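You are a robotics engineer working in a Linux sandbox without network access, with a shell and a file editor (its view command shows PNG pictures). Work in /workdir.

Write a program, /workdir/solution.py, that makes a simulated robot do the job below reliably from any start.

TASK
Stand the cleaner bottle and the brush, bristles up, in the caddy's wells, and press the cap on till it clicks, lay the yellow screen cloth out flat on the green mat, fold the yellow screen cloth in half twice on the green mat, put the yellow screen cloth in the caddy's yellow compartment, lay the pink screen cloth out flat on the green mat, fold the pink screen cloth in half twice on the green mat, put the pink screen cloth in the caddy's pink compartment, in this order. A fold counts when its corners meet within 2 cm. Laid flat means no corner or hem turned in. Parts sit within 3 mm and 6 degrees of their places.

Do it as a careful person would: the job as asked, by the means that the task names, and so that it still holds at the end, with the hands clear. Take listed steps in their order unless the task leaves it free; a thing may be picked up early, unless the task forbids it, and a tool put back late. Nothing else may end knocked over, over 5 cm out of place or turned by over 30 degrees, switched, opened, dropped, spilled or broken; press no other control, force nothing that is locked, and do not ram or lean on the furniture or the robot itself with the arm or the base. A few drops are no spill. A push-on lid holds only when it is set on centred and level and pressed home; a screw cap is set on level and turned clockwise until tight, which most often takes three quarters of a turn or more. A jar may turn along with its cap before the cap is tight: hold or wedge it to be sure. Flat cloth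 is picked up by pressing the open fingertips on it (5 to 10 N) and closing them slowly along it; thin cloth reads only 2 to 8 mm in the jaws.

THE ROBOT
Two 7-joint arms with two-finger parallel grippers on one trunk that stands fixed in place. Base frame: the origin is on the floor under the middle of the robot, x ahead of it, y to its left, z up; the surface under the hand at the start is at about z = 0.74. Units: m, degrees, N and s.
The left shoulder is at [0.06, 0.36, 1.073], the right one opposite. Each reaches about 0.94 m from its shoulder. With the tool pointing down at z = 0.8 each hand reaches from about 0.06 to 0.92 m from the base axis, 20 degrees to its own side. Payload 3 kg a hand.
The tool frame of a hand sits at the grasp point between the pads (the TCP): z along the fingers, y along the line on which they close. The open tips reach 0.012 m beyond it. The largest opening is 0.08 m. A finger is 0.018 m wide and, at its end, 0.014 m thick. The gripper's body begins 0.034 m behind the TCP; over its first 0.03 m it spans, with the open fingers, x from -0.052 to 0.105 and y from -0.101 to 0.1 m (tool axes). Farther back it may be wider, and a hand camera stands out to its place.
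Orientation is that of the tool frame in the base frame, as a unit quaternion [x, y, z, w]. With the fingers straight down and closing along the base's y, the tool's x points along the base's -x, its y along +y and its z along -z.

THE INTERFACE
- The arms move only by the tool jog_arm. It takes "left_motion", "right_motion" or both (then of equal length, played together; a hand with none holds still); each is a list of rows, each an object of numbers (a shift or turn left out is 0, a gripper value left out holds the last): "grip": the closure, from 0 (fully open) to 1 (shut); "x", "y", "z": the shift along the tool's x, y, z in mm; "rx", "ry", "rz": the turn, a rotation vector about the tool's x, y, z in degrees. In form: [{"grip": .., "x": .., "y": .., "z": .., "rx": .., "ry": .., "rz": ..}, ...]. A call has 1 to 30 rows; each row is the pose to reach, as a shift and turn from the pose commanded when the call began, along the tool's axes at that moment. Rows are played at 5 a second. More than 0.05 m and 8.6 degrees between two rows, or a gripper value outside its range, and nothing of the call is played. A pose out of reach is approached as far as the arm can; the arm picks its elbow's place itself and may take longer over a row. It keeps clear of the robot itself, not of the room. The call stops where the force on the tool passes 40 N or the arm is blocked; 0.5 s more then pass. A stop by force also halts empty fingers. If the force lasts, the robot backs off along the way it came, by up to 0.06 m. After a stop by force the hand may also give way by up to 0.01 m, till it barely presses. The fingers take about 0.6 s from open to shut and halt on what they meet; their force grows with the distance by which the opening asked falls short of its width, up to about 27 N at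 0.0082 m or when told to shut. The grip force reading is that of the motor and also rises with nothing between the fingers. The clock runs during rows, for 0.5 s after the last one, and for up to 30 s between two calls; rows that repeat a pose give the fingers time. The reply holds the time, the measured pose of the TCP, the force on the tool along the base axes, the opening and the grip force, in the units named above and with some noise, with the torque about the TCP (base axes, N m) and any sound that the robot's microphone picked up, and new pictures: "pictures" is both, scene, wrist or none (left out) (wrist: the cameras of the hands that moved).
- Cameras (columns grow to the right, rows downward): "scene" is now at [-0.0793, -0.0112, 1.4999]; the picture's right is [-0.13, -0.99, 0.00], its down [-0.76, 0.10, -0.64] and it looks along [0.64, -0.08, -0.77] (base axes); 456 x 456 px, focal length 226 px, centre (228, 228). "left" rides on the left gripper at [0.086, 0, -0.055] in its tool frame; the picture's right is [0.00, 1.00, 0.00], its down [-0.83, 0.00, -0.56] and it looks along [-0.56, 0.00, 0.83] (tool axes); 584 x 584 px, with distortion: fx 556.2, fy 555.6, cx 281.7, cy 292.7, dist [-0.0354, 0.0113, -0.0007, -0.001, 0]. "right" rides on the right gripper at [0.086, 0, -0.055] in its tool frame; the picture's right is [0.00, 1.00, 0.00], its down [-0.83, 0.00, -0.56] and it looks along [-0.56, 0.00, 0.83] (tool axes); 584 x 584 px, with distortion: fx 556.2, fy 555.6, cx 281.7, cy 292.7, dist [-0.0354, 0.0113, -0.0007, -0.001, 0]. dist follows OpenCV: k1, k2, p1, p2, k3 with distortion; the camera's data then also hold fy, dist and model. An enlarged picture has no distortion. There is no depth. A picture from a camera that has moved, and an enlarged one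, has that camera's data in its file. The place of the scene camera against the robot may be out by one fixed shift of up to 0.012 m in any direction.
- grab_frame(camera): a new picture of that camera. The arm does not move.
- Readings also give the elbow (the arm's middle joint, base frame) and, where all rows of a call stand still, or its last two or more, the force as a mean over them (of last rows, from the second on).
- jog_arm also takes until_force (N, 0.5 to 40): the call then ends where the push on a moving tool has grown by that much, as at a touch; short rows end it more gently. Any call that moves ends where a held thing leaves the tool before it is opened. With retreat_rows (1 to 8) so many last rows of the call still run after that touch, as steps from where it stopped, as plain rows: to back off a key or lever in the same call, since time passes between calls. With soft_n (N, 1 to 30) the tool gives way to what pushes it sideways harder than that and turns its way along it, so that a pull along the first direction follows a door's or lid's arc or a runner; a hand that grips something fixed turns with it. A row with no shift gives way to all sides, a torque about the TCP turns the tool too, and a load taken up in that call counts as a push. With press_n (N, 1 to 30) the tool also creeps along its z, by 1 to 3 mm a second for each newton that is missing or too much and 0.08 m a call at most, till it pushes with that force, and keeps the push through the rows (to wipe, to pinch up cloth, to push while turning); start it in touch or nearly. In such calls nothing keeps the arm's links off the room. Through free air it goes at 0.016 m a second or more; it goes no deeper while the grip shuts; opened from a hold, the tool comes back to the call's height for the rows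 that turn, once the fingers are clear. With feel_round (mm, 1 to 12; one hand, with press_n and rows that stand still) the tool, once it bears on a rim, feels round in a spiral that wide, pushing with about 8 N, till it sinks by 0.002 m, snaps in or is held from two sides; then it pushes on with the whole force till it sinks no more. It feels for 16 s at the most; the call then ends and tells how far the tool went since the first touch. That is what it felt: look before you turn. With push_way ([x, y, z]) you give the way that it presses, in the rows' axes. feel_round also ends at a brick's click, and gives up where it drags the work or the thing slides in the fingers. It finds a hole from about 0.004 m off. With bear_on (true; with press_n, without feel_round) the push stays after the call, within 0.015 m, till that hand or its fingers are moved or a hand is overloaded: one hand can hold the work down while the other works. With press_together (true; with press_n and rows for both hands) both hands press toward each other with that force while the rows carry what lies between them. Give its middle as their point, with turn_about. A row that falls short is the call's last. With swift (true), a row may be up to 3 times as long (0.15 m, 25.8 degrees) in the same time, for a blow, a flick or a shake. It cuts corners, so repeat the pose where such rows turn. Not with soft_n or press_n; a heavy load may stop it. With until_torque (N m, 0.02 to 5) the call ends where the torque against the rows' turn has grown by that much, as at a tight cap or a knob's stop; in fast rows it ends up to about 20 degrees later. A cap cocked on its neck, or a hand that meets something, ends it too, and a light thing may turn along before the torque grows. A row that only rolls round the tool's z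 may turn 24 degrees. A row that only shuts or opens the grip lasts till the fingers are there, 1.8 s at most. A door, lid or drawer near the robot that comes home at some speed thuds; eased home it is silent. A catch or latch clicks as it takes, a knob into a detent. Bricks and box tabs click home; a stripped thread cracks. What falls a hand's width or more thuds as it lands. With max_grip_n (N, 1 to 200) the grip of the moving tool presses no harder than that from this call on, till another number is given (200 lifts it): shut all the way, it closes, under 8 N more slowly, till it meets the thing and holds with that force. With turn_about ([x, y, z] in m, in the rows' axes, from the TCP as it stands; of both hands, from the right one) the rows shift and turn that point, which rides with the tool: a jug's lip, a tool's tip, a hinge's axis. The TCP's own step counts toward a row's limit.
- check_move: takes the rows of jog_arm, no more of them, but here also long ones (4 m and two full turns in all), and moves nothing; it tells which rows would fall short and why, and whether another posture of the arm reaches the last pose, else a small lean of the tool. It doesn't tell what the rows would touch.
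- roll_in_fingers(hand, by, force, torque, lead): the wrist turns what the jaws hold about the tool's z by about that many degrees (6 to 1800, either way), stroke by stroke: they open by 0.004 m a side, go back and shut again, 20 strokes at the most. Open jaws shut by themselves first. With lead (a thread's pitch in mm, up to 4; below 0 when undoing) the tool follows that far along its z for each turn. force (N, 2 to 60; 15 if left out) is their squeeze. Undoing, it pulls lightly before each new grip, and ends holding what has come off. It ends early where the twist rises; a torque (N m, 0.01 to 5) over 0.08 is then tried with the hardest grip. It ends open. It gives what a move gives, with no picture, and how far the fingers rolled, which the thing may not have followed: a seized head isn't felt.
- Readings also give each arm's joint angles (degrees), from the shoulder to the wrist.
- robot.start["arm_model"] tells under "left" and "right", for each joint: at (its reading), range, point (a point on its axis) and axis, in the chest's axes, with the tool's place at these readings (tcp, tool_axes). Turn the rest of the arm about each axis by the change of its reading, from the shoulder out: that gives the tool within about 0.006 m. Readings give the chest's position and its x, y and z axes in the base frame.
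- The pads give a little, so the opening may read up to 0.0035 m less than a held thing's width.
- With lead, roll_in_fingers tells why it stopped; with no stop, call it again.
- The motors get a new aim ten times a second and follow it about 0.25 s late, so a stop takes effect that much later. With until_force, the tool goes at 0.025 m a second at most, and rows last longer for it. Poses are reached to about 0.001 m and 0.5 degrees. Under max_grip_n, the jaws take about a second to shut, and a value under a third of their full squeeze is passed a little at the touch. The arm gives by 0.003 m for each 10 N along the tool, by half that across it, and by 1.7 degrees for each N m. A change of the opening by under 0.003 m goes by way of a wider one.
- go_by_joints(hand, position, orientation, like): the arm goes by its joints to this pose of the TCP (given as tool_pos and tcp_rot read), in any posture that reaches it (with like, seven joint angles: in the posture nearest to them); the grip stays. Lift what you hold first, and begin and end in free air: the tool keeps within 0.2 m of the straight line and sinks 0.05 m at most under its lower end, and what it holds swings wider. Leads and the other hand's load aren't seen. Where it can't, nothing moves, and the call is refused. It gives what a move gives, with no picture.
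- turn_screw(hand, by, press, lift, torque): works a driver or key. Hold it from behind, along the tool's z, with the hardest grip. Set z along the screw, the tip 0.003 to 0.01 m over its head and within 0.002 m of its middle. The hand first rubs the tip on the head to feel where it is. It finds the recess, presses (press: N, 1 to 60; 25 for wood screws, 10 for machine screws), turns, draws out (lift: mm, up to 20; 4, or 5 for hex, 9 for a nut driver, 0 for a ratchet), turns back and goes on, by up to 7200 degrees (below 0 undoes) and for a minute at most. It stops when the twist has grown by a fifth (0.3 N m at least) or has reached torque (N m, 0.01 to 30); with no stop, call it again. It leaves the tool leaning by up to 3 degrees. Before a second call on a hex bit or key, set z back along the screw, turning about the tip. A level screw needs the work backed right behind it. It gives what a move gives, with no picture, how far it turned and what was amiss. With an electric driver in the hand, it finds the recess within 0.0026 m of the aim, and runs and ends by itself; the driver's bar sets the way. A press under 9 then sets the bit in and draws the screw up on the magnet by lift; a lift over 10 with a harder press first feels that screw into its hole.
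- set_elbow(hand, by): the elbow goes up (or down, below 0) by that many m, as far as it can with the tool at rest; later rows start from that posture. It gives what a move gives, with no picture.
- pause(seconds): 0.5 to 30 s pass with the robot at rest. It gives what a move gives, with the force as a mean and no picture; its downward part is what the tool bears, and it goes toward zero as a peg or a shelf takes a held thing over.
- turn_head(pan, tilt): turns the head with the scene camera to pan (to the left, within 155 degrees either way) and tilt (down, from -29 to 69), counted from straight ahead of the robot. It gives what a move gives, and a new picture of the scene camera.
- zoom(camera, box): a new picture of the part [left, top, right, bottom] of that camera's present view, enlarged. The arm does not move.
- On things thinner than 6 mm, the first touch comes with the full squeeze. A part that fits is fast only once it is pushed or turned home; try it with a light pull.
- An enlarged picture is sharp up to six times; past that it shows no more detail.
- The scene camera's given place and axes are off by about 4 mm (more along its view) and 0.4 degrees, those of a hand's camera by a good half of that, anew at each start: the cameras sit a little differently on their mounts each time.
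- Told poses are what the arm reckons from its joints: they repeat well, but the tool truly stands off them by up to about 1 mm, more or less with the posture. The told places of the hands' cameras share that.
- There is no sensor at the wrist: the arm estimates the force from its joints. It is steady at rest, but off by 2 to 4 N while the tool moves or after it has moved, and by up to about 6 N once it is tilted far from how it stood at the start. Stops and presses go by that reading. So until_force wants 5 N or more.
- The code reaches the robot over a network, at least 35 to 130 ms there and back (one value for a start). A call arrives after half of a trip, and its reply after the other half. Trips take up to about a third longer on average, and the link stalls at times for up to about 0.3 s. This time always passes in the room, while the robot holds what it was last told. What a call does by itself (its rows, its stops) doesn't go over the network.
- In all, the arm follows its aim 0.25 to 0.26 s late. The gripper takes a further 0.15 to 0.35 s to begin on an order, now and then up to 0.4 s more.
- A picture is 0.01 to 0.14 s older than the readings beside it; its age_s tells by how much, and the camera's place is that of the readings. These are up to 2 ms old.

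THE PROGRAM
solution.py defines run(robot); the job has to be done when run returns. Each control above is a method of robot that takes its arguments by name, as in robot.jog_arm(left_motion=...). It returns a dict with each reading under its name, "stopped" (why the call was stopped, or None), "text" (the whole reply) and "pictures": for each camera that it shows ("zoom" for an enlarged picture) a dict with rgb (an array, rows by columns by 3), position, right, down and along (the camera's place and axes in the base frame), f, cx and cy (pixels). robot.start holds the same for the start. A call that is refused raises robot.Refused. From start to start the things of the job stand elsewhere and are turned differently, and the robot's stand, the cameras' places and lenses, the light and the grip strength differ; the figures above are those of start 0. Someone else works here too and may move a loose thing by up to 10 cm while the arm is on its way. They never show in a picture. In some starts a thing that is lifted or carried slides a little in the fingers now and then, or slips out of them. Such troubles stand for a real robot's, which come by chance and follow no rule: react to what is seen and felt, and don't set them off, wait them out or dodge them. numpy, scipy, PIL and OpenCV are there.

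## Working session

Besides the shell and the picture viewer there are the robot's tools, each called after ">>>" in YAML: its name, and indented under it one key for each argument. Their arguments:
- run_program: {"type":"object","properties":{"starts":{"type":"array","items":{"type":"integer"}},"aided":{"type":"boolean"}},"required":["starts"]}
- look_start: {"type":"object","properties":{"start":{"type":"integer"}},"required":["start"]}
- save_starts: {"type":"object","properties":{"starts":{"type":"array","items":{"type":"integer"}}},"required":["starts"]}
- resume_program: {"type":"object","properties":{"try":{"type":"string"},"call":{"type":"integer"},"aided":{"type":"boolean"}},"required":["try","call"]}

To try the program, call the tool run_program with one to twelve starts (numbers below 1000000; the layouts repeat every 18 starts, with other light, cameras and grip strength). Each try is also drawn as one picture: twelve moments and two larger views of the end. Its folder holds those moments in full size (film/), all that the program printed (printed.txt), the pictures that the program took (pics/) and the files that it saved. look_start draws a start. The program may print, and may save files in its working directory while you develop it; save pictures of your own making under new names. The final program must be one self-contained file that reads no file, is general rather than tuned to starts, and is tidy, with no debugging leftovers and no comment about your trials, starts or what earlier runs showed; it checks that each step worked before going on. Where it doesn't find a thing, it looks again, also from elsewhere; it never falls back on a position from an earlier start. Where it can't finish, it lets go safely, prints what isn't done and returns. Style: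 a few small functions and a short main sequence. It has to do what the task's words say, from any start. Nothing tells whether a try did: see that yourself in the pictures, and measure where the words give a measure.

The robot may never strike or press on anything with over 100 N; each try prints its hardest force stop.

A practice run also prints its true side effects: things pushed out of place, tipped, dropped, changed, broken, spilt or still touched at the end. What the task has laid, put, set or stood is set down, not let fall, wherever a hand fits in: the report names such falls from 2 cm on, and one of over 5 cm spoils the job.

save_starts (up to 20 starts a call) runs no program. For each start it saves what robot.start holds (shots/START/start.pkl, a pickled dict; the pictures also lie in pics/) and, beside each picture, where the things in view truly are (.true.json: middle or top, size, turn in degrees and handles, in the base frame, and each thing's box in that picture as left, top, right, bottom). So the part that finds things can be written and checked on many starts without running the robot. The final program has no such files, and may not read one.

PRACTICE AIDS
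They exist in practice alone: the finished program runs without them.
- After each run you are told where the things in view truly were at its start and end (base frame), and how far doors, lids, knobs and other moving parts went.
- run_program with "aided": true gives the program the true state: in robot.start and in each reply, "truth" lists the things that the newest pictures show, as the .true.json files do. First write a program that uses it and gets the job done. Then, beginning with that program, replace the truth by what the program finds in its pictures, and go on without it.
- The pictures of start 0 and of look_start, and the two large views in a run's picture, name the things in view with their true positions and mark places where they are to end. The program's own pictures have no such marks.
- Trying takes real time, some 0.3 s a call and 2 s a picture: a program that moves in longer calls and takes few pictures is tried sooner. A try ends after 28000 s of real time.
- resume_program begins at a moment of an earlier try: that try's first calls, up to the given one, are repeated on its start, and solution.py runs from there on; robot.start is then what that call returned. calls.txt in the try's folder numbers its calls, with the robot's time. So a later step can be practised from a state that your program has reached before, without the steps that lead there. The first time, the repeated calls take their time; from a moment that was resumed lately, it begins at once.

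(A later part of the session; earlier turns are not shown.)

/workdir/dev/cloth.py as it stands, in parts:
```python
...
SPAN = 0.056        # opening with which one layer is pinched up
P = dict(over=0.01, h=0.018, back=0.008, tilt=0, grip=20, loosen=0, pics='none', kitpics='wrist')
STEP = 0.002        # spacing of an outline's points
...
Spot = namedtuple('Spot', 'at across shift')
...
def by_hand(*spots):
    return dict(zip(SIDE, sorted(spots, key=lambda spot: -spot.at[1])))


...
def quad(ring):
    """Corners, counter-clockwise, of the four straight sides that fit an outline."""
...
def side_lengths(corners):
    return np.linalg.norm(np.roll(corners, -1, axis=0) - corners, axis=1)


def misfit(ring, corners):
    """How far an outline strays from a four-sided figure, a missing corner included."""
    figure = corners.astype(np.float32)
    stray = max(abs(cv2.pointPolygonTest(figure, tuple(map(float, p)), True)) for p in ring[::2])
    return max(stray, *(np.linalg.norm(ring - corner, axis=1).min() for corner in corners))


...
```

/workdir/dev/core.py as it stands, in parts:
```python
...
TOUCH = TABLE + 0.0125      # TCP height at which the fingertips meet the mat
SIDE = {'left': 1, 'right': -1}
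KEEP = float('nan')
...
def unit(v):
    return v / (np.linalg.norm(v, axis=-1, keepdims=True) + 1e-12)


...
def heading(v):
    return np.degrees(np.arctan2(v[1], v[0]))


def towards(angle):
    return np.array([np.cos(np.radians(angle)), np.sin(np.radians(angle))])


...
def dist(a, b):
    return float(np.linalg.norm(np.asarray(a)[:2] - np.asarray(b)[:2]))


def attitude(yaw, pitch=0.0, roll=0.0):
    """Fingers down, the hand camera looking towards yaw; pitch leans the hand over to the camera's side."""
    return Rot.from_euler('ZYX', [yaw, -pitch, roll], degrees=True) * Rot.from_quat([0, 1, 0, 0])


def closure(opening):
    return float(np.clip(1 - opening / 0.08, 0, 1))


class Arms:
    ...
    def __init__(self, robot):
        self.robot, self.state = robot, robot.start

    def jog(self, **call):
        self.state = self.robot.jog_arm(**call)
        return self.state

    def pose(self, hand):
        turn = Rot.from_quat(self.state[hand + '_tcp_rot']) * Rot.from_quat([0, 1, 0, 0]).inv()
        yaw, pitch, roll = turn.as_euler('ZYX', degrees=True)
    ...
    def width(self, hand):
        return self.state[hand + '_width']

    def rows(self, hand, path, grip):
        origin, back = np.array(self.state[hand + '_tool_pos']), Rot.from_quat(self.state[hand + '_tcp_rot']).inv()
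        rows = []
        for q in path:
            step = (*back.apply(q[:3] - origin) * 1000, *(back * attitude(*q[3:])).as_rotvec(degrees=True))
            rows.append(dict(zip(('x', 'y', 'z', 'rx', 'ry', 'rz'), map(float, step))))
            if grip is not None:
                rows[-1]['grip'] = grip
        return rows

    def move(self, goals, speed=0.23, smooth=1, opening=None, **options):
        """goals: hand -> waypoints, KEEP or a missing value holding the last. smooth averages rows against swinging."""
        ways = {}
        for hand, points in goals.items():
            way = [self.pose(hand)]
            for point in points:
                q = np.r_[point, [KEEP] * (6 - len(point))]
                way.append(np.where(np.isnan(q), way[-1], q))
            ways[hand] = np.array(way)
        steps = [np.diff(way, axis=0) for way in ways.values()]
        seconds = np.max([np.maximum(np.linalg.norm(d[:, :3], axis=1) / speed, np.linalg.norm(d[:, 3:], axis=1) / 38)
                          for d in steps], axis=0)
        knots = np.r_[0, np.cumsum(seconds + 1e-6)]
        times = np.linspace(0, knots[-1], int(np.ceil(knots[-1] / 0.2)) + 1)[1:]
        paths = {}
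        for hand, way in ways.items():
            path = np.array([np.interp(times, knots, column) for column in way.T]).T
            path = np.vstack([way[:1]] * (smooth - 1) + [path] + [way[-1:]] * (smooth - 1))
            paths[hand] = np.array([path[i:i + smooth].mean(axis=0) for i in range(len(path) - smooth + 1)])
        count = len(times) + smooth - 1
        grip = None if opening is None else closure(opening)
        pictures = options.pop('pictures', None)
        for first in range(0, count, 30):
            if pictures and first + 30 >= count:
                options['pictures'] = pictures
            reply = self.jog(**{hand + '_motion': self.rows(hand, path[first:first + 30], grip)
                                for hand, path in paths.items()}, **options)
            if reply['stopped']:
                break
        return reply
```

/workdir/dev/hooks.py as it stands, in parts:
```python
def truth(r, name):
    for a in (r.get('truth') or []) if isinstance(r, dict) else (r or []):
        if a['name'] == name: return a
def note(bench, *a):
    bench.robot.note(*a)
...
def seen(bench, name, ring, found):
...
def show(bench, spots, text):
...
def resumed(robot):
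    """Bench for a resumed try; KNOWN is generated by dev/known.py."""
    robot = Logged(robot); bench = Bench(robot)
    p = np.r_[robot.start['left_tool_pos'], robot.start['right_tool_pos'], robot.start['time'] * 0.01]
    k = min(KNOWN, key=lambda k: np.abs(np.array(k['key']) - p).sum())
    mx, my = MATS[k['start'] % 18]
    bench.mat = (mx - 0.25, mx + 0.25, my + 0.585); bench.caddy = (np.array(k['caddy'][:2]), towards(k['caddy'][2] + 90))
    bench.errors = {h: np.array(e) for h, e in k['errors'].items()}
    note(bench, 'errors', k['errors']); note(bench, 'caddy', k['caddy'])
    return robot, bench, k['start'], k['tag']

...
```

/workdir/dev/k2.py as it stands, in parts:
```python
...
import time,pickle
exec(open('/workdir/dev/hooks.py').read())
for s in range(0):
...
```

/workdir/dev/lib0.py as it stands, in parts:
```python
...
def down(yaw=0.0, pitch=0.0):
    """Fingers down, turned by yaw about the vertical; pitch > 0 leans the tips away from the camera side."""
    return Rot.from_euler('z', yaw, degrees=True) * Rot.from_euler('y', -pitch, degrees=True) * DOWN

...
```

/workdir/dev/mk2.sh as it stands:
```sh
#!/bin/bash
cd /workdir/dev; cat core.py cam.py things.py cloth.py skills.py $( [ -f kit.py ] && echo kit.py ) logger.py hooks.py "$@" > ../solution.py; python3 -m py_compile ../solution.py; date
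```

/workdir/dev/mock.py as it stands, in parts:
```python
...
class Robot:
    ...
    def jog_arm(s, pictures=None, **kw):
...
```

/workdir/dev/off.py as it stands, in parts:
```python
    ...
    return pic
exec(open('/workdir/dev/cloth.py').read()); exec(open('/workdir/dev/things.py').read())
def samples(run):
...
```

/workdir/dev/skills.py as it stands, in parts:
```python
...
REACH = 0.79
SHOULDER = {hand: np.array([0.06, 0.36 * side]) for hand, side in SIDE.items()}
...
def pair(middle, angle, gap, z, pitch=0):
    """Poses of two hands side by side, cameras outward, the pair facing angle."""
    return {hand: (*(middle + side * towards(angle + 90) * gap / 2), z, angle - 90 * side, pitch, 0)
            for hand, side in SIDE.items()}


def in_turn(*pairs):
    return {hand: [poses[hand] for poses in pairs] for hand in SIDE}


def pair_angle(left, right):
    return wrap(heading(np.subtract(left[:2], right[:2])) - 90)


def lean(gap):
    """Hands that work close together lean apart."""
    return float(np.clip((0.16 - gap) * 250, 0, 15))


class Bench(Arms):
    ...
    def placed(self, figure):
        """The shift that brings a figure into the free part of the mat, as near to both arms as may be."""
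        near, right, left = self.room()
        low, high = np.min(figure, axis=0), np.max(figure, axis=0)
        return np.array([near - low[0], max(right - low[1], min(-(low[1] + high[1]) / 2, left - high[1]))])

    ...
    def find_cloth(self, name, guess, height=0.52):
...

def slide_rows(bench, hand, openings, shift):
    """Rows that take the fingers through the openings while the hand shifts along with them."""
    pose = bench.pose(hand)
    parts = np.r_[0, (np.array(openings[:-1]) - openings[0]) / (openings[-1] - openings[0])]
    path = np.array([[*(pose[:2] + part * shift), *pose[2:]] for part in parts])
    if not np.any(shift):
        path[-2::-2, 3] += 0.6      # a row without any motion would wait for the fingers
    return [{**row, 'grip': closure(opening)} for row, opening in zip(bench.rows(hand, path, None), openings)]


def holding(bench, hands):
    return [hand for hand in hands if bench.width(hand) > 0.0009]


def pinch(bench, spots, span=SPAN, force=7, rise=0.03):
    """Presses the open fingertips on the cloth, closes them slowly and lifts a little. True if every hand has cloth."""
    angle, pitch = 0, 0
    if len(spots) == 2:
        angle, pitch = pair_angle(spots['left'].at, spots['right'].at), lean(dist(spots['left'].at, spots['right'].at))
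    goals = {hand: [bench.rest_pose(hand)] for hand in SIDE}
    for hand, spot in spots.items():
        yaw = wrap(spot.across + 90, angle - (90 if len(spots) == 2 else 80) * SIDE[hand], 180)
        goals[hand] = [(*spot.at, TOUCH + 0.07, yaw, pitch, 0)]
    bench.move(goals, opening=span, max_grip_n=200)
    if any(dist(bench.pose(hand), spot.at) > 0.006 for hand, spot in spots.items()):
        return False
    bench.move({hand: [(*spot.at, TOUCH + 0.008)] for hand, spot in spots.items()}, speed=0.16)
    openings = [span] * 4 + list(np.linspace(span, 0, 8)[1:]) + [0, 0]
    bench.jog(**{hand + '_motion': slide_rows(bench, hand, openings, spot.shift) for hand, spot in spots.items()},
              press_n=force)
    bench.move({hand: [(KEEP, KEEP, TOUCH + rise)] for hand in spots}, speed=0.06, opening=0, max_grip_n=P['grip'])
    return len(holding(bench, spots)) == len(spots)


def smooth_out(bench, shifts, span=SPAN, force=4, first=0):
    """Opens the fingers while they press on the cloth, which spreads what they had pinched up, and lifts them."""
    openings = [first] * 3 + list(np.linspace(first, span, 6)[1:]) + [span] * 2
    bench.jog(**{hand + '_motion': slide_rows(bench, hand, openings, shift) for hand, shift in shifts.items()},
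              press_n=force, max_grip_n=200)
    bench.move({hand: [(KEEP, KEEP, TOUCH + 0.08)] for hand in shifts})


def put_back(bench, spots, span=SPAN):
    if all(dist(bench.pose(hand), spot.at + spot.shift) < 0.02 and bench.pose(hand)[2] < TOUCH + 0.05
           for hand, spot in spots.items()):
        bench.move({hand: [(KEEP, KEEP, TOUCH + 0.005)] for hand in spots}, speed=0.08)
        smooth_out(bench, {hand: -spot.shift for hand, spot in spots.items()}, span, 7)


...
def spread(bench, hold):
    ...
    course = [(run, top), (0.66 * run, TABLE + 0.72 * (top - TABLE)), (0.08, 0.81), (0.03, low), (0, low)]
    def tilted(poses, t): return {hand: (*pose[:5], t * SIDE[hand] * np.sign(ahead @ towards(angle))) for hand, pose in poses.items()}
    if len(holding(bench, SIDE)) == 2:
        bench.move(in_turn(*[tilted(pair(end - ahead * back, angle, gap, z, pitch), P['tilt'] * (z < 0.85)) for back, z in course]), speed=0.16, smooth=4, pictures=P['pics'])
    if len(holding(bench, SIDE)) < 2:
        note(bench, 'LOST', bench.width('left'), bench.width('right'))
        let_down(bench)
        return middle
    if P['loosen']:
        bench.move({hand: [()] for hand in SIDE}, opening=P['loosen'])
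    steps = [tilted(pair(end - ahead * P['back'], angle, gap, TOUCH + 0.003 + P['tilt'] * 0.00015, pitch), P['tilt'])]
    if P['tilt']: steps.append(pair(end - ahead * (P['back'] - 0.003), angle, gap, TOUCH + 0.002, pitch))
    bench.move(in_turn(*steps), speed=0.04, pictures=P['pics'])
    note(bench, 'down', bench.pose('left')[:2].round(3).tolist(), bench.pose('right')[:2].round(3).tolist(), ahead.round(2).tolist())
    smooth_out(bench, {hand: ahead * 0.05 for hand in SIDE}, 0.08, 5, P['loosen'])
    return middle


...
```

```bash
cd /workdir/dev; cat known.py known_gen.py an1.py seq.py sheet.py showlog.py notes.py; cd ..; python3 dev/an1.py 024 0 1 2 3 2>&1 | head -60; tail -5 runs/024_start3/calls.txt; sed -n 40,52p runs/024_start3/calls.txt | cut -c1-200
```

```text
"""known.py run:start:call[:tag] ... -> dev/known_gen.py"""
import sys, json, re
out = []
for i, a in enumerate(sys.argv[1:]):
    run, s, call = a.split(':')[:3]
    L = [json.loads(l) for l in open(f'/workdir/runs/{run}_start{s}/log.jsonl')]
    total = len([l for l in open(f'/workdir/runs/{run}_start{s}/calls.txt') if re.match(r'\s*\d', l)])
    R = [d for d in L if 'reply' in d]
    n = total if call == 'end' else int(call)
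    r = R[n - (total - len(R)) - 1]['reply']
    errors = eval([d['note'] for d in L if d.get('note', '').startswith('errors')][0][7:])
    cad = [d['note'] for d in L if d.get('note', '').startswith('caddy')]
    if cad: caddy = eval(cad[0][6:])
    else:
        t = [t for d in R for t in d['reply'].get('truth', []) if t['name'] == 'cleaning caddy'][0]; caddy = t['centre'][:2] + [t['yaw']]
    out.append(dict(start=int(s), tag=i, key=r['left_tool_pos'] + r['right_tool_pos'] + [r['time'] * 0.01], errors=errors, caddy=caddy))
    print(f'runs/{run}_start{s}', n, r['time'])
open('/workdir/dev/known_gen.py', 'w').write('\nKNOWN = ' + repr(out) + '\n')

KNOWN = [{'start': 6, 'tag': 0, 'key': [0.5762, -0.0407, 1.1713, 0.4508, -0.3276, 1.0303, 1.93], 'errors': {'left': [-0.0004, 0.0004, 0.00432, -0.00033, 0.0008, 0.00131], 'right': [-0.00239, -0.00103, 0.00056, -0.00244, -0.00251, -0.00224]}, 'caddy': [0.636, -0.284, -89.0]}, {'start': 10, 'tag': 1, 'key': [0.5268, 0.0811, 1.1686, 0.45, -0.2063, 1.0292, 1.982], 'errors': {'left': [-0.00242, -0.00165, 0.00298, -0.00261, -0.00048, 0.00189], 'right': [0.00132, -0.00031, 0.00065, -0.00067, -0.0014, -0.00336]}, 'caddy': [0.677, -0.184, -82.0]}, {'start': 1, 'tag': 2, 'key': [0.5265, 0.0299, 1.1706, 0.4479, -0.2551, 1.0314, 1.922], 'errors': {'left': [0.00157, 0.00165, 0.00069, 0.00118, -0.00279, 0.00085], 'right': [-0.00116, 0.001, 0.00018, 0.00072, 0.00341, 0.00121]}, 'caddy': [0.597, -0.235, -82.0]}]
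import json,sys,re,ast,numpy as np
run=sys.argv[1]
for s in sys.argv[2:]:
    L=[json.loads(l) for l in open(f'runs/{run}_start{s}/log.jsonl')]
    act=None;down=None;prev=None
    for e in L:
        if 'note' in e:
            t=e['note']
            if t.startswith('act'): act=t
            if t.startswith('down'):
                down=[ast.literal_eval(x) for x in re.findall(r'\[[^\]]*\]',t)]; dn=e['n']; dact=act
            if t.startswith('seen'):
                m=re.match(r'seen (\d+) (\w+) (\S*) a(\S+) m(\d+) (\[\[.*\]\]) ',t)
                if not m: continue
                K=np.array(ast.literal_eval(m[6]))
                if down and ' c' in dact and float(m[3])>0.7:
                    a=np.array(down[2]); out=[]
                    for h in (0,1):
                        p=np.array(down[h]); d=(K[:,:2]-p); lat=np.abs(d[:,0]*a[1]-d[:,1]*a[0]); idx=np.argsort(lat)[:2]
                        al=d[idx]@a; f=idx[np.argmax(al)]
                        out.append(f'front {al.max()*1000:4.0f} len {np.ptp(al)*1000:3.0f} z{(K[f,2]-.741)*1000:2.0f}')
                    print(s,dact[4:],'n',dn,'prev',prev,'->',m[3],'way',a[0],'|',' | '.join(out))
                down=None; prev=m[3]
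        elif e['reply'].get('stopped') and '40' in str(e['reply']['stopped'])+e['reply']['text'][:200] and 'until_force' not in e['args']:
            r=e['reply']; print('   STOP',s,e['n'],act,r['stopped'],np.round(r['left_tool_pos'],3),np.round(r['right_tool_pos'],3),r['left_ft_force'],r['right_ft_force'])
import sys, glob, cv2, numpy as np, re
run, size, first, count = sys.argv[1], int(sys.argv[2]), int(sys.argv[3]), int(sys.argv[4])
rows = []
for s in sys.argv[5:]:
    row = []
    for i in range(first, first + count):
        im = cv2.imread(f'/workdir/runs/{run}_start{s}/o{i}.jpg') if glob.glob(f'/workdir/runs/{run}_start{s}/o{i}.jpg') else None
        im = np.zeros((size, size, 3), np.uint8) if im is None else cv2.resize(im, (size, size), interpolation=cv2.INTER_AREA)
        cv2.putText(im, f'{s}.{i}', (2, 13), 0, 0.45, (255, 255, 0), 1); row.append(im)
    rows.append(np.hstack(row))
cv2.imwrite('/workdir/view/a.png', np.vstack(rows))
import sys, cv2, numpy as np, glob, os
# usage: sheet.py out size cols files...
out, size, cols = sys.argv[1], int(sys.argv[2]), int(sys.argv[3])
ims = []
for f in sys.argv[4:]:
    im = cv2.imread(f)
    if im is None: continue
    s = size / max(im.shape[:2])
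    im = cv2.resize(im, None, fx=s, fy=s, interpolation=cv2.INTER_AREA if s < 1 else cv2.INTER_CUBIC)
    t = np.zeros((size, size, 3), np.uint8); t[:im.shape[0], :im.shape[1]] = im[:size, :size]
    cv2.putText(t, os.path.basename(f)[:-4], (3, 14), 0, 0.5, (255, 255, 0), 1)
    ims.append(t)
while len(ims) % cols: ims.append(np.zeros_like(ims[0]))
cv2.imwrite(out, np.vstack([np.hstack(ims[k:k + cols]) for k in range(0, len(ims), cols)]))
import sys, json
f = sys.argv[1]; a = int(sys.argv[2]) if len(sys.argv) > 2 else 0; b = int(sys.argv[3]) if len(sys.argv) > 3 else 99999
J = len(sys.argv) > 4
for l in open(f + '/log.jsonl'):
    d = json.loads(l)
    if not a <= d['n'] <= b: continue
    if 'note' in d: print('   #', d['note'][:230]); continue
    r = d['reply']; s = f"{d['n']} {d['call'][:5]} t={r.get('time','')}"
    for h in ('left', 'right'):
        if h + '_motion' in d['args'] or d['args'].get('hand') == h:
            if h + '_tool_pos' in r: s += f" {h[0].upper()}{r[h+'_tool_pos']} w={r[h+'_width']*1000:.1f} g={r[h+'_finger_force']} F={r[h+'_ft_force']}".replace(', ', ',') + (str([round(x) for x in r[h+'_joint angles']]) if J else '')
    if r.get('stopped'): s += ' STOP ' + r['stopped'][11:110]
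    for k in r:
        if 'sound' in k or 'hear' in k: s += f' {k}={r[k]}'
    print(s)
import sys, json, re
run, pat = sys.argv[1], sys.argv[2]
for s in sys.argv[3:]:
    out = []
    for l in open(f'/workdir/runs/{run}_start{s}/log.jsonl'):
        d = json.loads(l)
        if 'note' in d and re.match(pat, d['note']): out.append(f"[{d['n']}]" + d['note'])
        if 'reply' in d and d['reply'].get('stopped') and re.match(pat, 'stop'): out.append(f"[{d['n']}]stop " + str(d['reply']['stopped'])[:50])
    print(s, ' | '.join(out))
0 3 c2.7 V3 n 34 prev 0.69 -> 0.97 way 1.0 | front   68 len 293 z 0 | front   65 len 291 z 0
0 4 c1.4 V4 n 45 prev 0.97 -> 0.96 way 1.0 | front   66 len 293 z 0 | front   65 len 292 z 0
0 5 c1.5 V5 n 56 prev 0.96 -> 0.86 way 1.0 | front   -5 len 223 z 0 | front   -3 len 222 z 0
0 6 c2.7 V6 n 67 prev 0.86 -> 0.77 way 1.0 | front   -3 len 189 z 0 | front   -3 len 186 z 0
0 9 c1.1 V1 n 98 prev 0.8 -> 0.88 way 1.0 | front   81 len 246 z 0 | front   85 len 218 z 0
0 10 c0.6 V2 n 109 prev 0.88 -> 0.82 way 1.0 | front   84 len 252 z 0 | front   87 len 187 z 0
0 11 c2.5 V3 n 120 prev 0.82 -> 0.96 way -1.0 | front  105 len 275 z 0 | front   68 len 254 z 0
1 4 c1.0 V6 n 43 prev 0.77 -> 0.92 way -1.0 | front   45 len 252 z 0 | front   86 len 274 z 0
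1 5 c2.3 V7 n 55 prev 0.92 -> 0.88 way 1.0 | front   -2 len 224 z 0 | front    1 len 224 z 0
1 6 c2.7 V0 n 66 prev 0.88 -> 0.78 way 1.0 | front   31 len 216 z12 | front   -8 len 181 z 0
1 7 c2.4 V1 n 77 prev 0.78 -> 0.88 way -1.0 | front   36 len 260 z 0 | front   -6 len 224 z 2
1 8 c2.3 V2 n 88 prev 0.88 -> 1.0 way 1.0 | front   85 len 287 z 0 | front   64 len 287 z 0
   STOP 1 94 act 8 c2.3 V2 stopped in row 4 (left hand): the force on the tool passed its limit at 40 N (the readings are from after the stop); the commanded pose is now the measured one [0.387 0.265 0.754] [ 0.45  -0.241  1.03 ] [1.9, -0.6, 1.3] [0.3, -0.2, -0.3]
1 10 c2.4 V4 n 112 prev 1.0 -> 1.0 way 1.0 | front   64 len 295 z 0 | front   67 len 293 z 0
1 11 c2.5 V5 n 123 prev 1.0 -> 0.86 way -1.0 | front   -5 len 227 z 0 | front   -6 len 226 z 2
   STOP 2 99 act 10 drag stopped in row 8 (left hand): the force on the tool passed its limit at 40 N (the readings are from after the stop); the commanded pose is now the measured one [0.538 0.092 0.752] [ 0.45  -0.334  1.03 ] [-0.8, 0.2, 1.7] [-0.2, 1.0, -0.8]
   STOP 2 107 act 11 drag stopped in row 7 (left hand): the force on the tool passed its limit at 40 N (the readings are from after the stop); the commanded pose is now the measured one [0.442 0.152 0.752] [ 0.45  -0.334  1.03 ] [-0.8, -0.4, 0.5] [-0.2, 0.9, -0.2]
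   STOP 2 127 act 13 drag stopped in row 7 (left hand): the force on the tool passed its limit at 40 N (the readings are from after the stop); the commanded pose is now the measured one [0.555 0.041 0.752] [ 0.45  -0.334  1.03 ] [-0.7, -1.0, 0.5] [-0.7, 1.5, 1.2]
   STOP 3 7 act 0 drag stopped in row 7 (left hand): the force on the tool passed its limit at 40 N (the readings are from after the stop); the commanded pose is now the measured one [0.794 0.312 0.752] [ 0.45  -0.272  1.03 ] [-0.3, 0.7, 2.7] [-0.7, 1.3, -1.5]
   STOP 3 33 act 3 c0.9 V3 stopped in row 8 (right hand): the force on the tool passed its limit at 40 N (the readings are from after the stop); the commanded pose is now the measured one [0.427 0.224 0.755] [ 0.427 -0.093  0.752] [0.0, -0.3, 0.2] [-0.7, 0.1, 0.2]
3 4 c1.9 V4 n 44 prev 0.62 -> 0.99 way 1.0 | front   64 len 290 z 0 | front   63 len 292 z 0
3 5 c2.6 V5 n 55 prev 0.99 -> 0.92 way -1.0 | front   84 len 292 z 0 | front   -5 len 226 z 1
3 6 c2.4 V6 n 66 prev 0.92 -> 0.82 way 1.0 | front   65 len 252 z 0 | front    1 len 193 z 0
3 7 c2.4 V7 n 78 prev 0.82 -> 0.85 way -1.0 | front   76 len 220 z 0 | front   85 len 224 z 0
3 8 c2.4 V0 n 89 prev 0.85 -> 0.88 way 1.0 | front   86 len 221 z 0 | front   87 len 222 z 0
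3 9 c2.6 V1 n 100 prev 0.88 -> 0.88 way -1.0 | front   86 len 220 z 0 | front   87 len 221 z 0
3 10 c2.4 V2 n 111 prev 0.88 -> 0.88 way 1.0 | front   88 len 224 z 0 | front   88 len 221 z 0
3 11 c2.6 V3 n 122 prev 0.88 -> 0.87 way -1.0 | front   87 len 222 z 0 | front   87 len 221 z 0
3 12 c2.6 V4 n 133 prev 0.87 -> 0.87 way 1.0 | front   74 len 223 z 0 | front   86 len 220 z 0
132 319.7 s jog_arm
133 321.2 s jog_arm
134 325.4 s jog_arm
135 326.5 s jog_arm
136 328.9 s jog_arm
40 96.7 s jog_arm
41 99.6 s jog_arm
42 101.0 s jog_arm
43 105.0 s jog_arm
44 106.3 s jog_arm
45 113.7 s jog_arm
46 114.6 s jog_arm
47 117.3 s jog_arm
48 119.9 s jog_arm
49 121.0 s jog_arm
50 124.6 s jog_arm
51 125.8 s jog_arm
52 129.1 s jog_arm
```

```bash
cd /workdir/dev; cp -r /workdir/dev /workdir/dev_bak3; python3 - <<'EOF'
import re
s = open('core.py').read()
s = s.replace('''        self.robot, self.state = robot, robot.start

    def jog(self, **call):
        self.state = self.robot.jog_arm(**call)
        return self.state

    def pose(self, hand):
        turn''', '''        self.robot, self.state, self.aims = robot, robot.start, {}

    def jog(self, **call):
        self.state, self.aims = self.robot.jog_arm(**call), {}
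        return self.state

    def pose(self, hand):
        """Where a hand is or, if it is still settling, where it will come to rest."""
        if hand in self.aims:
            return self.aims[hand].copy()
        turn''')
s = s.replace('''        origin, back = np.array(self.state[hand + '_tool_pos']), Rot.from_quat(self.state[hand + '_tcp_rot']).inv()
''', '''        origin, back = self.pose(hand)[:3], attitude(*self.pose(hand)[3:]).inv()
''')
s = s.replace('''    def move(self, goals, speed=0.23, smooth=1, opening=None, **options):
        """goals: hand -> waypoints, KEEP or a missing value holding the last. smooth averages rows against swinging."""
''', '''    def move(self, goals, speed=0.23, smooth=1, opening=None, pictures=None, **options):
        """goals: hand -> waypoints, KEEP or a missing value holding the last. smooth averages rows against swinging."""
''')
s = s.replace('''        paths = {}
        for hand, way in ways.items():
            path = np.array([np.interp(times, knots, column) for column in way.T]).T
            path = np.vstack([way[:1]] * (smooth - 1) + [path] + [way[-1:]] * (smooth - 1))
''', '''        paths, still = {}, 2 if pictures else 0
        for hand, way in ways.items():
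            path = np.array([np.interp(times, knots, column) for column in way.T]).T
            path = np.vstack([way[:1]] * (smooth - 1) + [path] + [way[-1:]] * (smooth - 1 + still))
''')
s = s.replace('''        count = len(times) + smooth - 1
''', '''        count = len(times) + smooth - 1 + still
''')
s = s.replace('''        pictures = options.pop('pictures', None)
''', '')
s = s.replace('''            if reply['stopped']:
                break
        return reply
''', '''            if reply['stopped']:
                break
            if not pictures or first + 30 < count:
                ends = {hand: path[first:first + 30][-1] for hand, path in paths.items()}
                self.aims = {hand: end for hand, end in ends.items() if np.linalg.norm(end[:3] - self.pose(hand)[:3]) < 0.009}
        return reply
''')
open('core.py', 'w').write(s)

s = open('skills.py').read()
a = s.index('def slide_rows'); b = s.index('def holding')
s = s[:a] + '''def slide(bench, shifts, first, last, steps, force):
    """Presses the fingertips on the cloth and takes them from one opening to another, each hand shifting along."""
    ends = {hand: bench.pose(hand)[:2] + shift for hand, shift in shifts.items()}
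    firsts = dict.fromkeys(shifts, first)
    parts = np.r_[np.zeros(4), np.linspace(0, 1, steps + 1), 1, 1]
    for _ in range(3):
        motions = {}
        for hand, end in ends.items():
            pose = bench.pose(hand)
            path = np.array([[*(pose[:2] + part * (end - pose[:2])), *pose[2:]] for part in parts[:-1]])
            if dist(end, pose) < 0.001 * steps:
                path[-2::-2, 3] += 0.6      # a row without any motion would wait for the fingers
            motions[hand + '_motion'] = [{**row, 'grip': closure(firsts[hand] + part * (last - firsts[hand]))}
                                         for row, part in zip(bench.rows(hand, path, None), parts[1:])]
        if not bench.jog(**motions, press_n=force, max_grip_n=200)['stopped']:
            break
        firsts = {hand: bench.width(hand) for hand in shifts}


''' + s[b:]
s = s.replace('''    openings = [span] * 4 + list(np.linspace(span, 0, 8)[1:]) + [0, 0]
    bench.jog(**{hand + '_motion': slide_rows(bench, hand, openings, spot.shift) for hand, spot in spots.items()},
              press_n=force)
''', '''    slide(bench, {hand: spot.shift for hand, spot in spots.items()}, span, 0, int(span / 0.008 + 0.5), force)
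''')
s = s.replace('''    openings = [first] * 3 + list(np.linspace(first, span, 6)[1:]) + [span] * 2
    bench.jog(**{hand + '_motion': slide_rows(bench, hand, openings, shift) for hand, shift in shifts.items()},
              press_n=force, max_grip_n=200)
''', '''    slide(bench, shifts, 0, span, 5, force)
''')
s = s.replace("def smooth_out(bench, shifts, span=SPAN, force=4, first=0):", "def smooth_out(bench, shifts, span, force):")
s = s.replace("0.08, 5, P['loosen'])", "0.08, 5)")
s = s.replace('''    if P['loosen']:
        bench.move({hand: [()] for hand in SIDE}, opening=P['loosen'])
''', '')
open('skills.py', 'w').write(s)

s = open('cloth.py').read()
s = s.replace("P = dict(over=0.01, h=0.018, back=0.008, tilt=0, grip=20, loosen=0, pics='none', kitpics='wrist')", "P = dict(over=0.01, h=0.018, back=0.0, tilt=15, grip=20, pics=None, kitpics='wrist')")
open('cloth.py', 'w').write(s)

s = open('hooks.py').read()
s = s.replace("bench.caddy = (np.array(k['caddy'][:2]), towards(k['caddy'][2] + 90))", "bench.caddy = np.array([*k['caddy'][:2], k['caddy'][2] + 90])")
open('hooks.py', 'w').write(s)
EOF
python3 known.py 024:3:47 024:1:103; cat known_gen.py; cd ..; python3 dev/showlog.py runs/024_start3 44 48; python3 dev/showlog.py runs/024_start1 100 105; ls runs/024_start3/film | head -20; grep -n '"green mat"\|caddy' runs/024_start3/log.jsonl | head -1 | cut -c1-10
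```

```text
runs/024_start3 47 117.3
runs/024_start1 103 266.8

KNOWN = [{'start': 3, 'tag': 0, 'key': [0.527, 0.0102, 1.1689, 0.4504, -0.2726, 1.0301, 1.173], 'errors': {'left': [0.00114, -0.00069, 0.00375, -0.00418, -0.00355, 0.00323], 'right': [0.00334, -0.00495, 0.00205, -0.00455, -0.00458, -0.00069]}, 'caddy': [0.591, -0.241, -90.0]}, {'start': 1, 'tag': 1, 'key': [0.4205, 0.2441, 0.8292, 0.405, -0.0158, 0.8283, 2.668], 'errors': {'left': [0.00099, -0.0018, 0.00271, -0.0087, -0.0022, 0.00257], 'right': [0.00027, 0.00125, 0.00043, 0.00191, 3e-05, 0.00317]}, 'caddy': [0.597, -0.235, -82.0]}]
44 jog_a t=106.3 L[0.6077,0.2077,0.7547] w=2.7 g=15.4 F=[0.6,-1.9,1.4] R[0.6076,-0.0595,0.7546] w=2.6 g=24.7 F=[0.9,0.6,3.0]
   # down [0.608, 0.208] [0.608, -0.06] [1.0, 0.0]
45 jog_a t=113.7 L[0.6575,0.209,0.7536] w=80.0 g=0.8 F=[-1.7,-0.1,5.5] R[0.657,-0.0603,0.7538] w=80.0 g=0.1 F=[-2.0,-0.6,4.1]
46 jog_a t=114.6 L[0.6572,0.2087,0.8307] w=79.7 g=0.0 F=[1.3,0.1,0.0] R[0.6568,-0.0602,0.8304] w=80.0 g=0.0 F=[-0.2,-0.4,-0.1]
47 jog_a t=117.3 L[0.527,0.0102,1.1689] w=79.7 g=0.2 F=[0.2,-0.1,1.2] R[0.4504,-0.2726,1.0301] w=80.0 g=0.0 F=[0.0,-0.6,1.0]
   # seen 5 yellow 0.99 a0.98 m6 [[0.671, -0.07, 0.741], [0.379, -0.074, 0.741], [0.382, 0.22, 0.741], [0.672, 0.222, 0.741]] [0.289000004529953, 0.29100000858306885, 0.29899999499320984, 0.29100000858306885] 117
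   # variant 5
   # act 5 c2.6 V5
48 jog_a t=119.9 L[0.4136,0.2055,0.8224] w=55.6 g=0.1 F=[0.4,-0.5,0.6] R[0.4113,-0.0627,0.8219] w=56.0 g=0.0 F=[-0.6,-0.6,1.0]
100 jog_a t=256.7 L[0.4481,0.2415,0.7805] w=2.6 g=25.5 F=[0.3,-0.6,1.6] R[0.4323,-0.0179,0.7802] w=0.0 g=20.5 F=[1.8,1.0,-1.2]
   # MISS 0.0026 0.0
101 jog_a t=258.4 L[0.4486,0.2414,0.7587] w=2.6 g=25.7 F=[-0.5,0.3,0.7] R[0.4322,-0.018,0.757] w=0.0 g=19.7 F=[1.3,1.0,1.7]
102 jog_a t=265.8 L[0.421,0.2424,0.7539] w=56.2 g=0.1 F=[1.3,0.1,7.1] R[0.4059,-0.0156,0.7539] w=55.8 g=0.0 F=[3.9,0.0,7.4]
103 jog_a t=266.8 L[0.4205,0.2441,0.8292] w=56.4 g=0.1 F=[-0.5,-2.1,-0.1] R[0.405,-0.0158,0.8283] w=56.3 g=0.1 F=[0.7,0.4,1.3]
104 jog_a t=269.2 L[0.5196,0.0484,1.1708] w=80.0 g=0.1 F=[-0.7,-0.6,0.1] R[0.4492,-0.2402,1.0321] w=80.0 g=0.0 F=[1.5,0.5,0.3]
   # seen 10 yellow 1.0 a0.98 m5 [[0.627, -0.054, 0.741], [0.336, -0.007, 0.741], [0.384, 0.274, 0.746], [0.672, 0.239, 0.741]] [0.2939999997615814, 0.296999990940094, 0.2939999997615814, 0.2879999876022339] 269
   # variant 4
   # act 10 c2.4 V4
105 jog_a t=272.4 L[0.6308,0.23,0.8223] w=56.0 g=0.1 F=[-1.9,0.0,0.2] R[0.5898,-0.0346,0.8214] w=56.0 g=0.0 F=[2.1,1.5,1.5]
00_0s.png
01_25s.png
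02_49s.png
03_67s.png
04_86s.png
05_105s.png
06_139s.png
07_165s.png
08_199s.png
09_237s.png
10_293s.png
11_329s.png
1:{"n": 1,
```

View /workdir/start0/pics/000_scene.png

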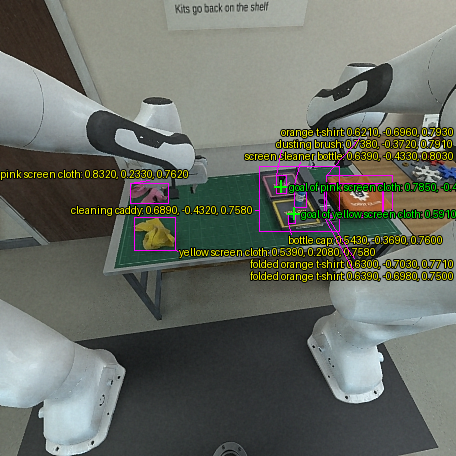

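```bash
cd /workdir/dev; python3 - <<'EOF'
s = open('skills.py').read()
s = s.replace('''            motions[hand + '_motion'] = [{**row, 'grip': closure(firsts[hand] + part * (last - firsts[hand]))}
                                         for row, part in zip(bench.rows(hand, path, None), parts[1:])]
''', '''            rows = motions[hand + '_motion'] = bench.rows(hand, path, None)
            for row, part in zip(rows[4:], parts[5:-2]):
                row['grip'] = closure(firsts[hand] + part * (last - firsts[hand]))
''')
open('skills.py', 'w').write(s)
EOF
cat > fold.py <<'EOF'


# ---------------------------------------------------------------- folding and putting away

HANG = 0.905        # TCP height at which a doubled cloth hangs free
DESCENT = ((0.21, HANG), (0.16, 0.86), (0.03, 0.775), (0, TOUCH + 0.007))       # distance to go and height


def middle_line(corners, side, inset):
    """Pinches at the middles of a side and of the one opposite."""
    a, b = ((corners[k] + corners[(k + 1) % 4]) / 2 for k in (side, side + 2))
    return by_hand(*[Spot(end + way * inset, heading(way) + 90, np.zeros(2))
                     for end, way in ((a, unit(b - a)), (b, unit(a - b)))])


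def fold_course(bench, angle, gap, width):
    """The way of the drag and the hands' last place that leave a folded cloth in the free part of the mat."""
    courses = []
    for ahead in (towards(angle), -towards(angle)):
        figure = [towards(angle + 90) * side * width / 2 + ahead * depth for side in (1, -1) for depth in (0.035, -0.125)]
        end = bench.placed(figure) + (0.02, 0)
        places = [(hand, pose) for back in (0, DESCENT[0][0]) for hand, pose in pair(end - ahead * back, angle, gap, 0).items()]
        strain = max(max(dist(pose, SHOULDER[hand]) - REACH, 0.3 - pose[0]) for hand, pose in places)
        courses.append((strain, ahead, end))
    return min(courses, key=lambda course: course[0])[1:]


def fold(bench, spots, span, thickness, angle):
    """Lifts the cloth by its middle line, so that it hangs double, and lays it down. Gives its new middle."""
    if not pinch(bench, spots, span, 8, 0.012) or min(map(bench.width, SIDE)) < thickness:
        note(bench, 'MISS', bench.width('left'), bench.width('right'))
        put_back(bench, spots, span)
        return None
    note(bench, 'held', bench.width('left'), bench.width('right'))
    left, right = spots['left'].at, spots['right'].at
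    gap = dist(left, right)
    ahead, end = fold_course(bench, angle, gap, gap + 0.035)
    lifted = pair((left + right) / 2, pair_angle(left, right), gap, HANG, lean(gap))
    course = [pair(end - ahead * back, angle, gap, z, lean(gap)) for back, z in DESCENT]
    bench.move(in_turn(lifted, course[0]), speed=0.12, smooth=4, pictures=P['pics'])
    note(bench, 'hang', bench.width('left'), bench.width('right'), ahead.round(2).tolist())
    bench.move(in_turn(*course[1:]), speed=0.1, smooth=4, pictures=P['pics'])
    bench.move({hand: [()] for hand in SIDE}, opening=0.07, pictures=P['pics'])
    bench.move({hand: [(KEEP, KEEP, TOUCH + 0.08)] for hand in SIDE})
    return end - ahead * 0.045
EOF
sed -i 's#\$( \[ -f kit.py \] \&\& echo kit.py )#fold.py kit.py#' mk2.sh; cat mk2.sh
cat > h1.py <<'EOF'

def report(bench, name, tag, guess, height=0.45):
    ring = bench.find_cloth(name, guess, height)
    seen(bench, name, ring, []); show(bench, {}, tag)
    t = truth(bench.robot.last_truth, name + ' screen cloth'); K = np.array(t['own_corners'])
    D = sorted(round(1000 * np.linalg.norm(K[i] - K[j])) for i, j in combinations(range(4), 2))
    Q = quad(ring)
    print(tag, D, 'z', (K[:, 2] * 1000 - 740).round().tolist(), 'sides', (side_lengths(Q) * 1000).round().tolist(), 'misfit', round(misfit(ring, Q) * 1000), 'open', t['lies_open'], 't', bench.state['time'])
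    return Q

def run(robot):
    robot, bench, start, tag = resumed(robot)
    P['pics'] = 'wrist'
    Q = report(bench, 'yellow', 'flat', (0.53, 0.08), 0.52)
    lines = [middle_line(Q, side, 0.016) for side in (0, 1)]
    spots = min(lines, key=lambda s: abs(pair_angle(s['left'].at, s['right'].at)))
    mid = fold(bench, spots, 0.06, 0.0009, -45)
    Q = report(bench, 'yellow', 'fold1', mid)
    for _ in range(3):
        spots = middle_line(Q, int(np.argmax(side_lengths(Q)[:2])), 0.016)
        mid = fold(bench, spots, 0.08, 0.004, pair_angle(spots['left'].at, spots['right'].at))
        Q = report(bench, 'yellow', 'fold2', Q.mean(0) if mid is None else mid)
        if mid is not None: break
EOF
python3 known.py 024:3:47; ./mk2.sh known_gen.py h1.py
```

```text
#!/bin/bash
cd /workdir/dev; cat core.py cam.py things.py cloth.py skills.py fold.py kit.py logger.py hooks.py "$@" > ../solution.py; python3 -m py_compile ../solution.py; date
runs/024_start3 47 117.3
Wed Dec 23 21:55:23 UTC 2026
```

>>> resume_program:
  try: "runs/024_start3"
  call: 47
  aided: true

```text
start 3: the program crashed; ended at 132 s after 8 calls; force stops 2, the hardest at 40 N; side effects: none; picture: runs/026_start3/film.png
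truly, at the start (base frame, m): cleaning caddy middle [0.591, -0.241, 0.758], turned -90.0 degrees; screen cleaner bottle middle [0.541, -0.241, 0.803], turned -90.0 degrees; dusting brush middle [0.641, -0.181, 0.791], turned -90.0 degrees; bottle cap middle [0.446, -0.176, 0.76], turned 90.0 degrees; yellow screen cloth middle [0.489, 0.358, 0.758], its own corners [[0.429, 0.288, 0.741], [0.477, 0.364, 0.741], [0.534, 0.458, 0.741], [0.571, 0.385, 0.753]], 21% lying open; green mat top [0.607, -0.075, 0.74], turned -90.0 degrees; caddy's yellow compartment top [0.494, -0.214, 0.744], turned -90.0 degrees; pink screen cloth middle [0.725, 0.354, 0.761], its own corners [[0.634, 0.305, 0.741], [0.67, 0.413, 0.742], [0.682, 0.453, 0.769], [0.799, 0.278, 0.767]], 27% lying open; caddy's pink compartment top [0.688, -0.214, 0.744], turned -90.0 degrees; orange t-shirt middle [0.57, -0.547, 0.793], its own corners (two of the hem, then the upper outer ends) [[0.691, -0.526, 0.795], [0.687, -0.591, 0.79], [0.6, -0.618, 0.791], [0.605, -0.475, 0.793]], the middle of its top edge [0.696, -0.547, 0.789], 28% lying open; folded orange t-shirt middle [0.58, -0.553, 0.771], turned -89.0 degrees; folded orange t-shirt middle [0.588, -0.548, 0.75], turned -91.0 degrees
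truly, at the end (base frame, m): cleaning caddy middle [0.591, -0.241, 0.758], turned -90.0 degrees; screen cleaner bottle middle [0.541, -0.241, 0.803], turned -90.0 degrees; dusting brush middle [0.645, -0.179, 0.791], turned -107.0 degrees; bottle cap middle [0.446, -0.176, 0.76], turned 90.0 degrees; yellow screen cloth middle [0.527, 0.081, 0.743], its own corners [[0.64, -0.076, 0.741], [0.38, -0.056, 0.741], [0.417, 0.238, 0.741], [0.675, 0.214, 0.741]], 90% lying open; green mat top [0.607, -0.075, 0.74], turned -90.0 degrees; caddy's yellow compartment top [0.494, -0.214, 0.744], turned -90.0 degrees; pink screen cloth middle [0.752, 0.434, 0.756], its own corners [[0.713, 0.381, 0.741], [0.729, 0.419, 0.741], [0.765, 0.501, 0.743], [0.765, 0.44, 0.798]], 17% lying open; caddy's pink compartment top [0.688, -0.214, 0.744], turned -90.0 degrees
flat [290, 292, 292, 294, 409, 416] z [1.0, 1.0, 1.0, 1.0] sides [290.0, 292.0, 298.0, 291.0] misfit 6 open 0.99 t 118.5
Traceback (most recent call last):
  File "solution.py", line 1137, in run
    Q = report(bench, 'yellow', 'fold1', mid)
  File "solution.py", line 1122, in report
    ring = bench.find_cloth(name, guess, height)
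  File "solution.py", line 647, in find_cloth
    centre = np.array([np.clip(centre[0], 0.42, 0.74), centre[1]])
                               ~~~~~~^^^
IndexError: too many indices for array: array is 0-dimensional, but 1 were indexed
```

```bash
cd /workdir; python3 dev/showlog.py runs/026_start3 0 20; cat runs/026_start3/calls.txt | tail -12; grep -n "def slide" -A22 dev/skills.py
```

```text
   # errors {'left': [0.00114, -0.00069, 0.00375, -0.00418, -0.00355, 0.00323], 'right': [0.00334, -0.00495, 0.00205, -0.00455, -0.00458, -0.00069]}
   # caddy [0.591, -0.241, -90.0]
1 jog_a t=118.5 L[0.53,0.018,1.1692] w=79.7 g=0.0 F=[0.7,-0.2,1.6] R[0.4506,-0.2735,1.0301] w=80.0 g=0.0 F=[0.3,-0.2,-0.5]
   # seen 0 yellow 0.99 a0.99 m6 [[0.671, -0.07, 0.741], [0.379, -0.074, 0.741], [0.382, 0.22, 0.741], [0.672, 0.222, 0.741]] [0.28999999165534973, 0.2919999957084656, 0.2980000078678131, 0.29100000858306885] 118
   # act 0 flat
2 jog_a t=121.1 L[0.5261,0.205,0.822] w=59.7 g=0.0 F=[0.6,0.1,0.1] R[0.5224,-0.0564,0.8224] w=60.1 g=0.0 F=[-1.6,-0.6,-0.1]
3 jog_a t=122.0 L[0.5253,0.204,0.7609] w=59.7 g=0.1 F=[0.1,0.5,0.2] R[0.5223,-0.0567,0.761] w=60.1 g=0.0 F=[0.3,-0.9,1.4]
4 jog_a t=125.4 L[0.5255,0.2037,0.7539] w=3.6 g=3.5 F=[-0.9,-1.6,5.0] R[0.5229,-0.056,0.7542] w=0.0 g=10.9 F=[-0.5,-0.6,8.3]
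5 jog_a t=126.6 L[0.5253,0.2043,0.7623] w=2.7 g=24.7 F=[0.6,0.3,1.1] R[0.5222,-0.0574,0.7607] w=0.0 g=10.3 F=[0.1,-0.9,-0.1]
   # MISS 0.0027 0.0
6 jog_a t=127.4 L[0.525,0.2042,0.7557] w=2.7 g=24.6 F=[0.2,-1.1,0.9] R[0.5228,-0.0568,0.7543] w=0.0 g=10.8 F=[0.6,-0.7,4.5]
7 jog_a t=130.6 L[0.5259,0.2043,0.7541] w=59.8 g=0.0 F=[-1.1,-0.2,5.7] R[0.5223,-0.0564,0.7543] w=59.2 g=0.0 F=[1.3,0.4,5.5]
8 jog_a t=132.3 L[0.5266,0.2047,0.8301] w=60.5 g=0.1 F=[-0.8,-0.5,0.6] R[0.522,-0.0567,0.8301] w=59.8 g=0.1 F=[-1.6,0.1,0.5]
44 106.3 s jog_arm
45 113.7 s jog_arm
46 114.6 s jog_arm
47 117.3 s jog_arm
48 118.5 s jog_arm
49 121.1 s jog_arm
50 122.0 s jog_arm
51 125.4 s jog_arm
52 126.6 s jog_arm
53 127.4 s jog_arm
54 130.6 s jog_arm
55 132.3 s jog_arm
164:def slide(bench, shifts, first, last, steps, force):
165-    """Presses the fingertips on the cloth and takes them from one opening to another, each hand shifting along."""
166-    ends = {hand: bench.pose(hand)[:2] + shift for hand, shift in shifts.items()}
167-    firsts = dict.fromkeys(shifts, first)
168-    parts = np.r_[np.zeros(4), np.linspace(0, 1, steps + 1), 1, 1]
169-    for _ in range(3):
170-        motions = {}
171-        for hand, end in ends.items():
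172-            pose = bench.pose(hand)
173-            path = np.array([[*(pose[:2] + part * (end - pose[:2])), *pose[2:]] for part in parts[:-1]])
174-            if dist(end, pose) < 0.001 * steps:
175-                path[-2::-2, 3] += 0.6      # a row without any motion would wait for the fingers
176-            rows = motions[hand + '_motion'] = bench.rows(hand, path, None)
177-            for row, part in zip(rows[4:], parts[5:-2]):
178-                row['grip'] = closure(firsts[hand] + part * (last - firsts[hand]))
179-        if not bench.jog(**motions, press_n=force, max_grip_n=200)['stopped']:
180-            break
181-        firsts = {hand: bench.width(hand) for hand in shifts}
182-
183-
184-def holding(bench, hands):
185-    return [hand for hand in hands if bench.width(hand) > 0.0009]
186-
```

```bash
cd /workdir; ls runs/026_start3 runs/026_start3/film runs/026_start3/pics; python3 dev/sheet.py view/a.png 450 3 runs/026_start3/o0.jpg $(ls runs/026_start3/film/*.png | tail -2)
```

```text
runs/026_start3:
calls.txt
film
film.png
log.jsonl
o0.jpg
pics
printed.txt
ring0.npy
solution.py

runs/026_start3/film:
00_0s.png
01_15s.png
02_31s.png
03_36s.png
04_49s.png
05_62s.png
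06_73s.png
07_86s.png
08_100s.png
09_105s.png
10_121s.png
11_132s.png

runs/026_start3/pics:
065_left.json
065_left.png
065_right.json
065_right.png
066_left.json
066_left.png
066_right.json
066_right.png
```

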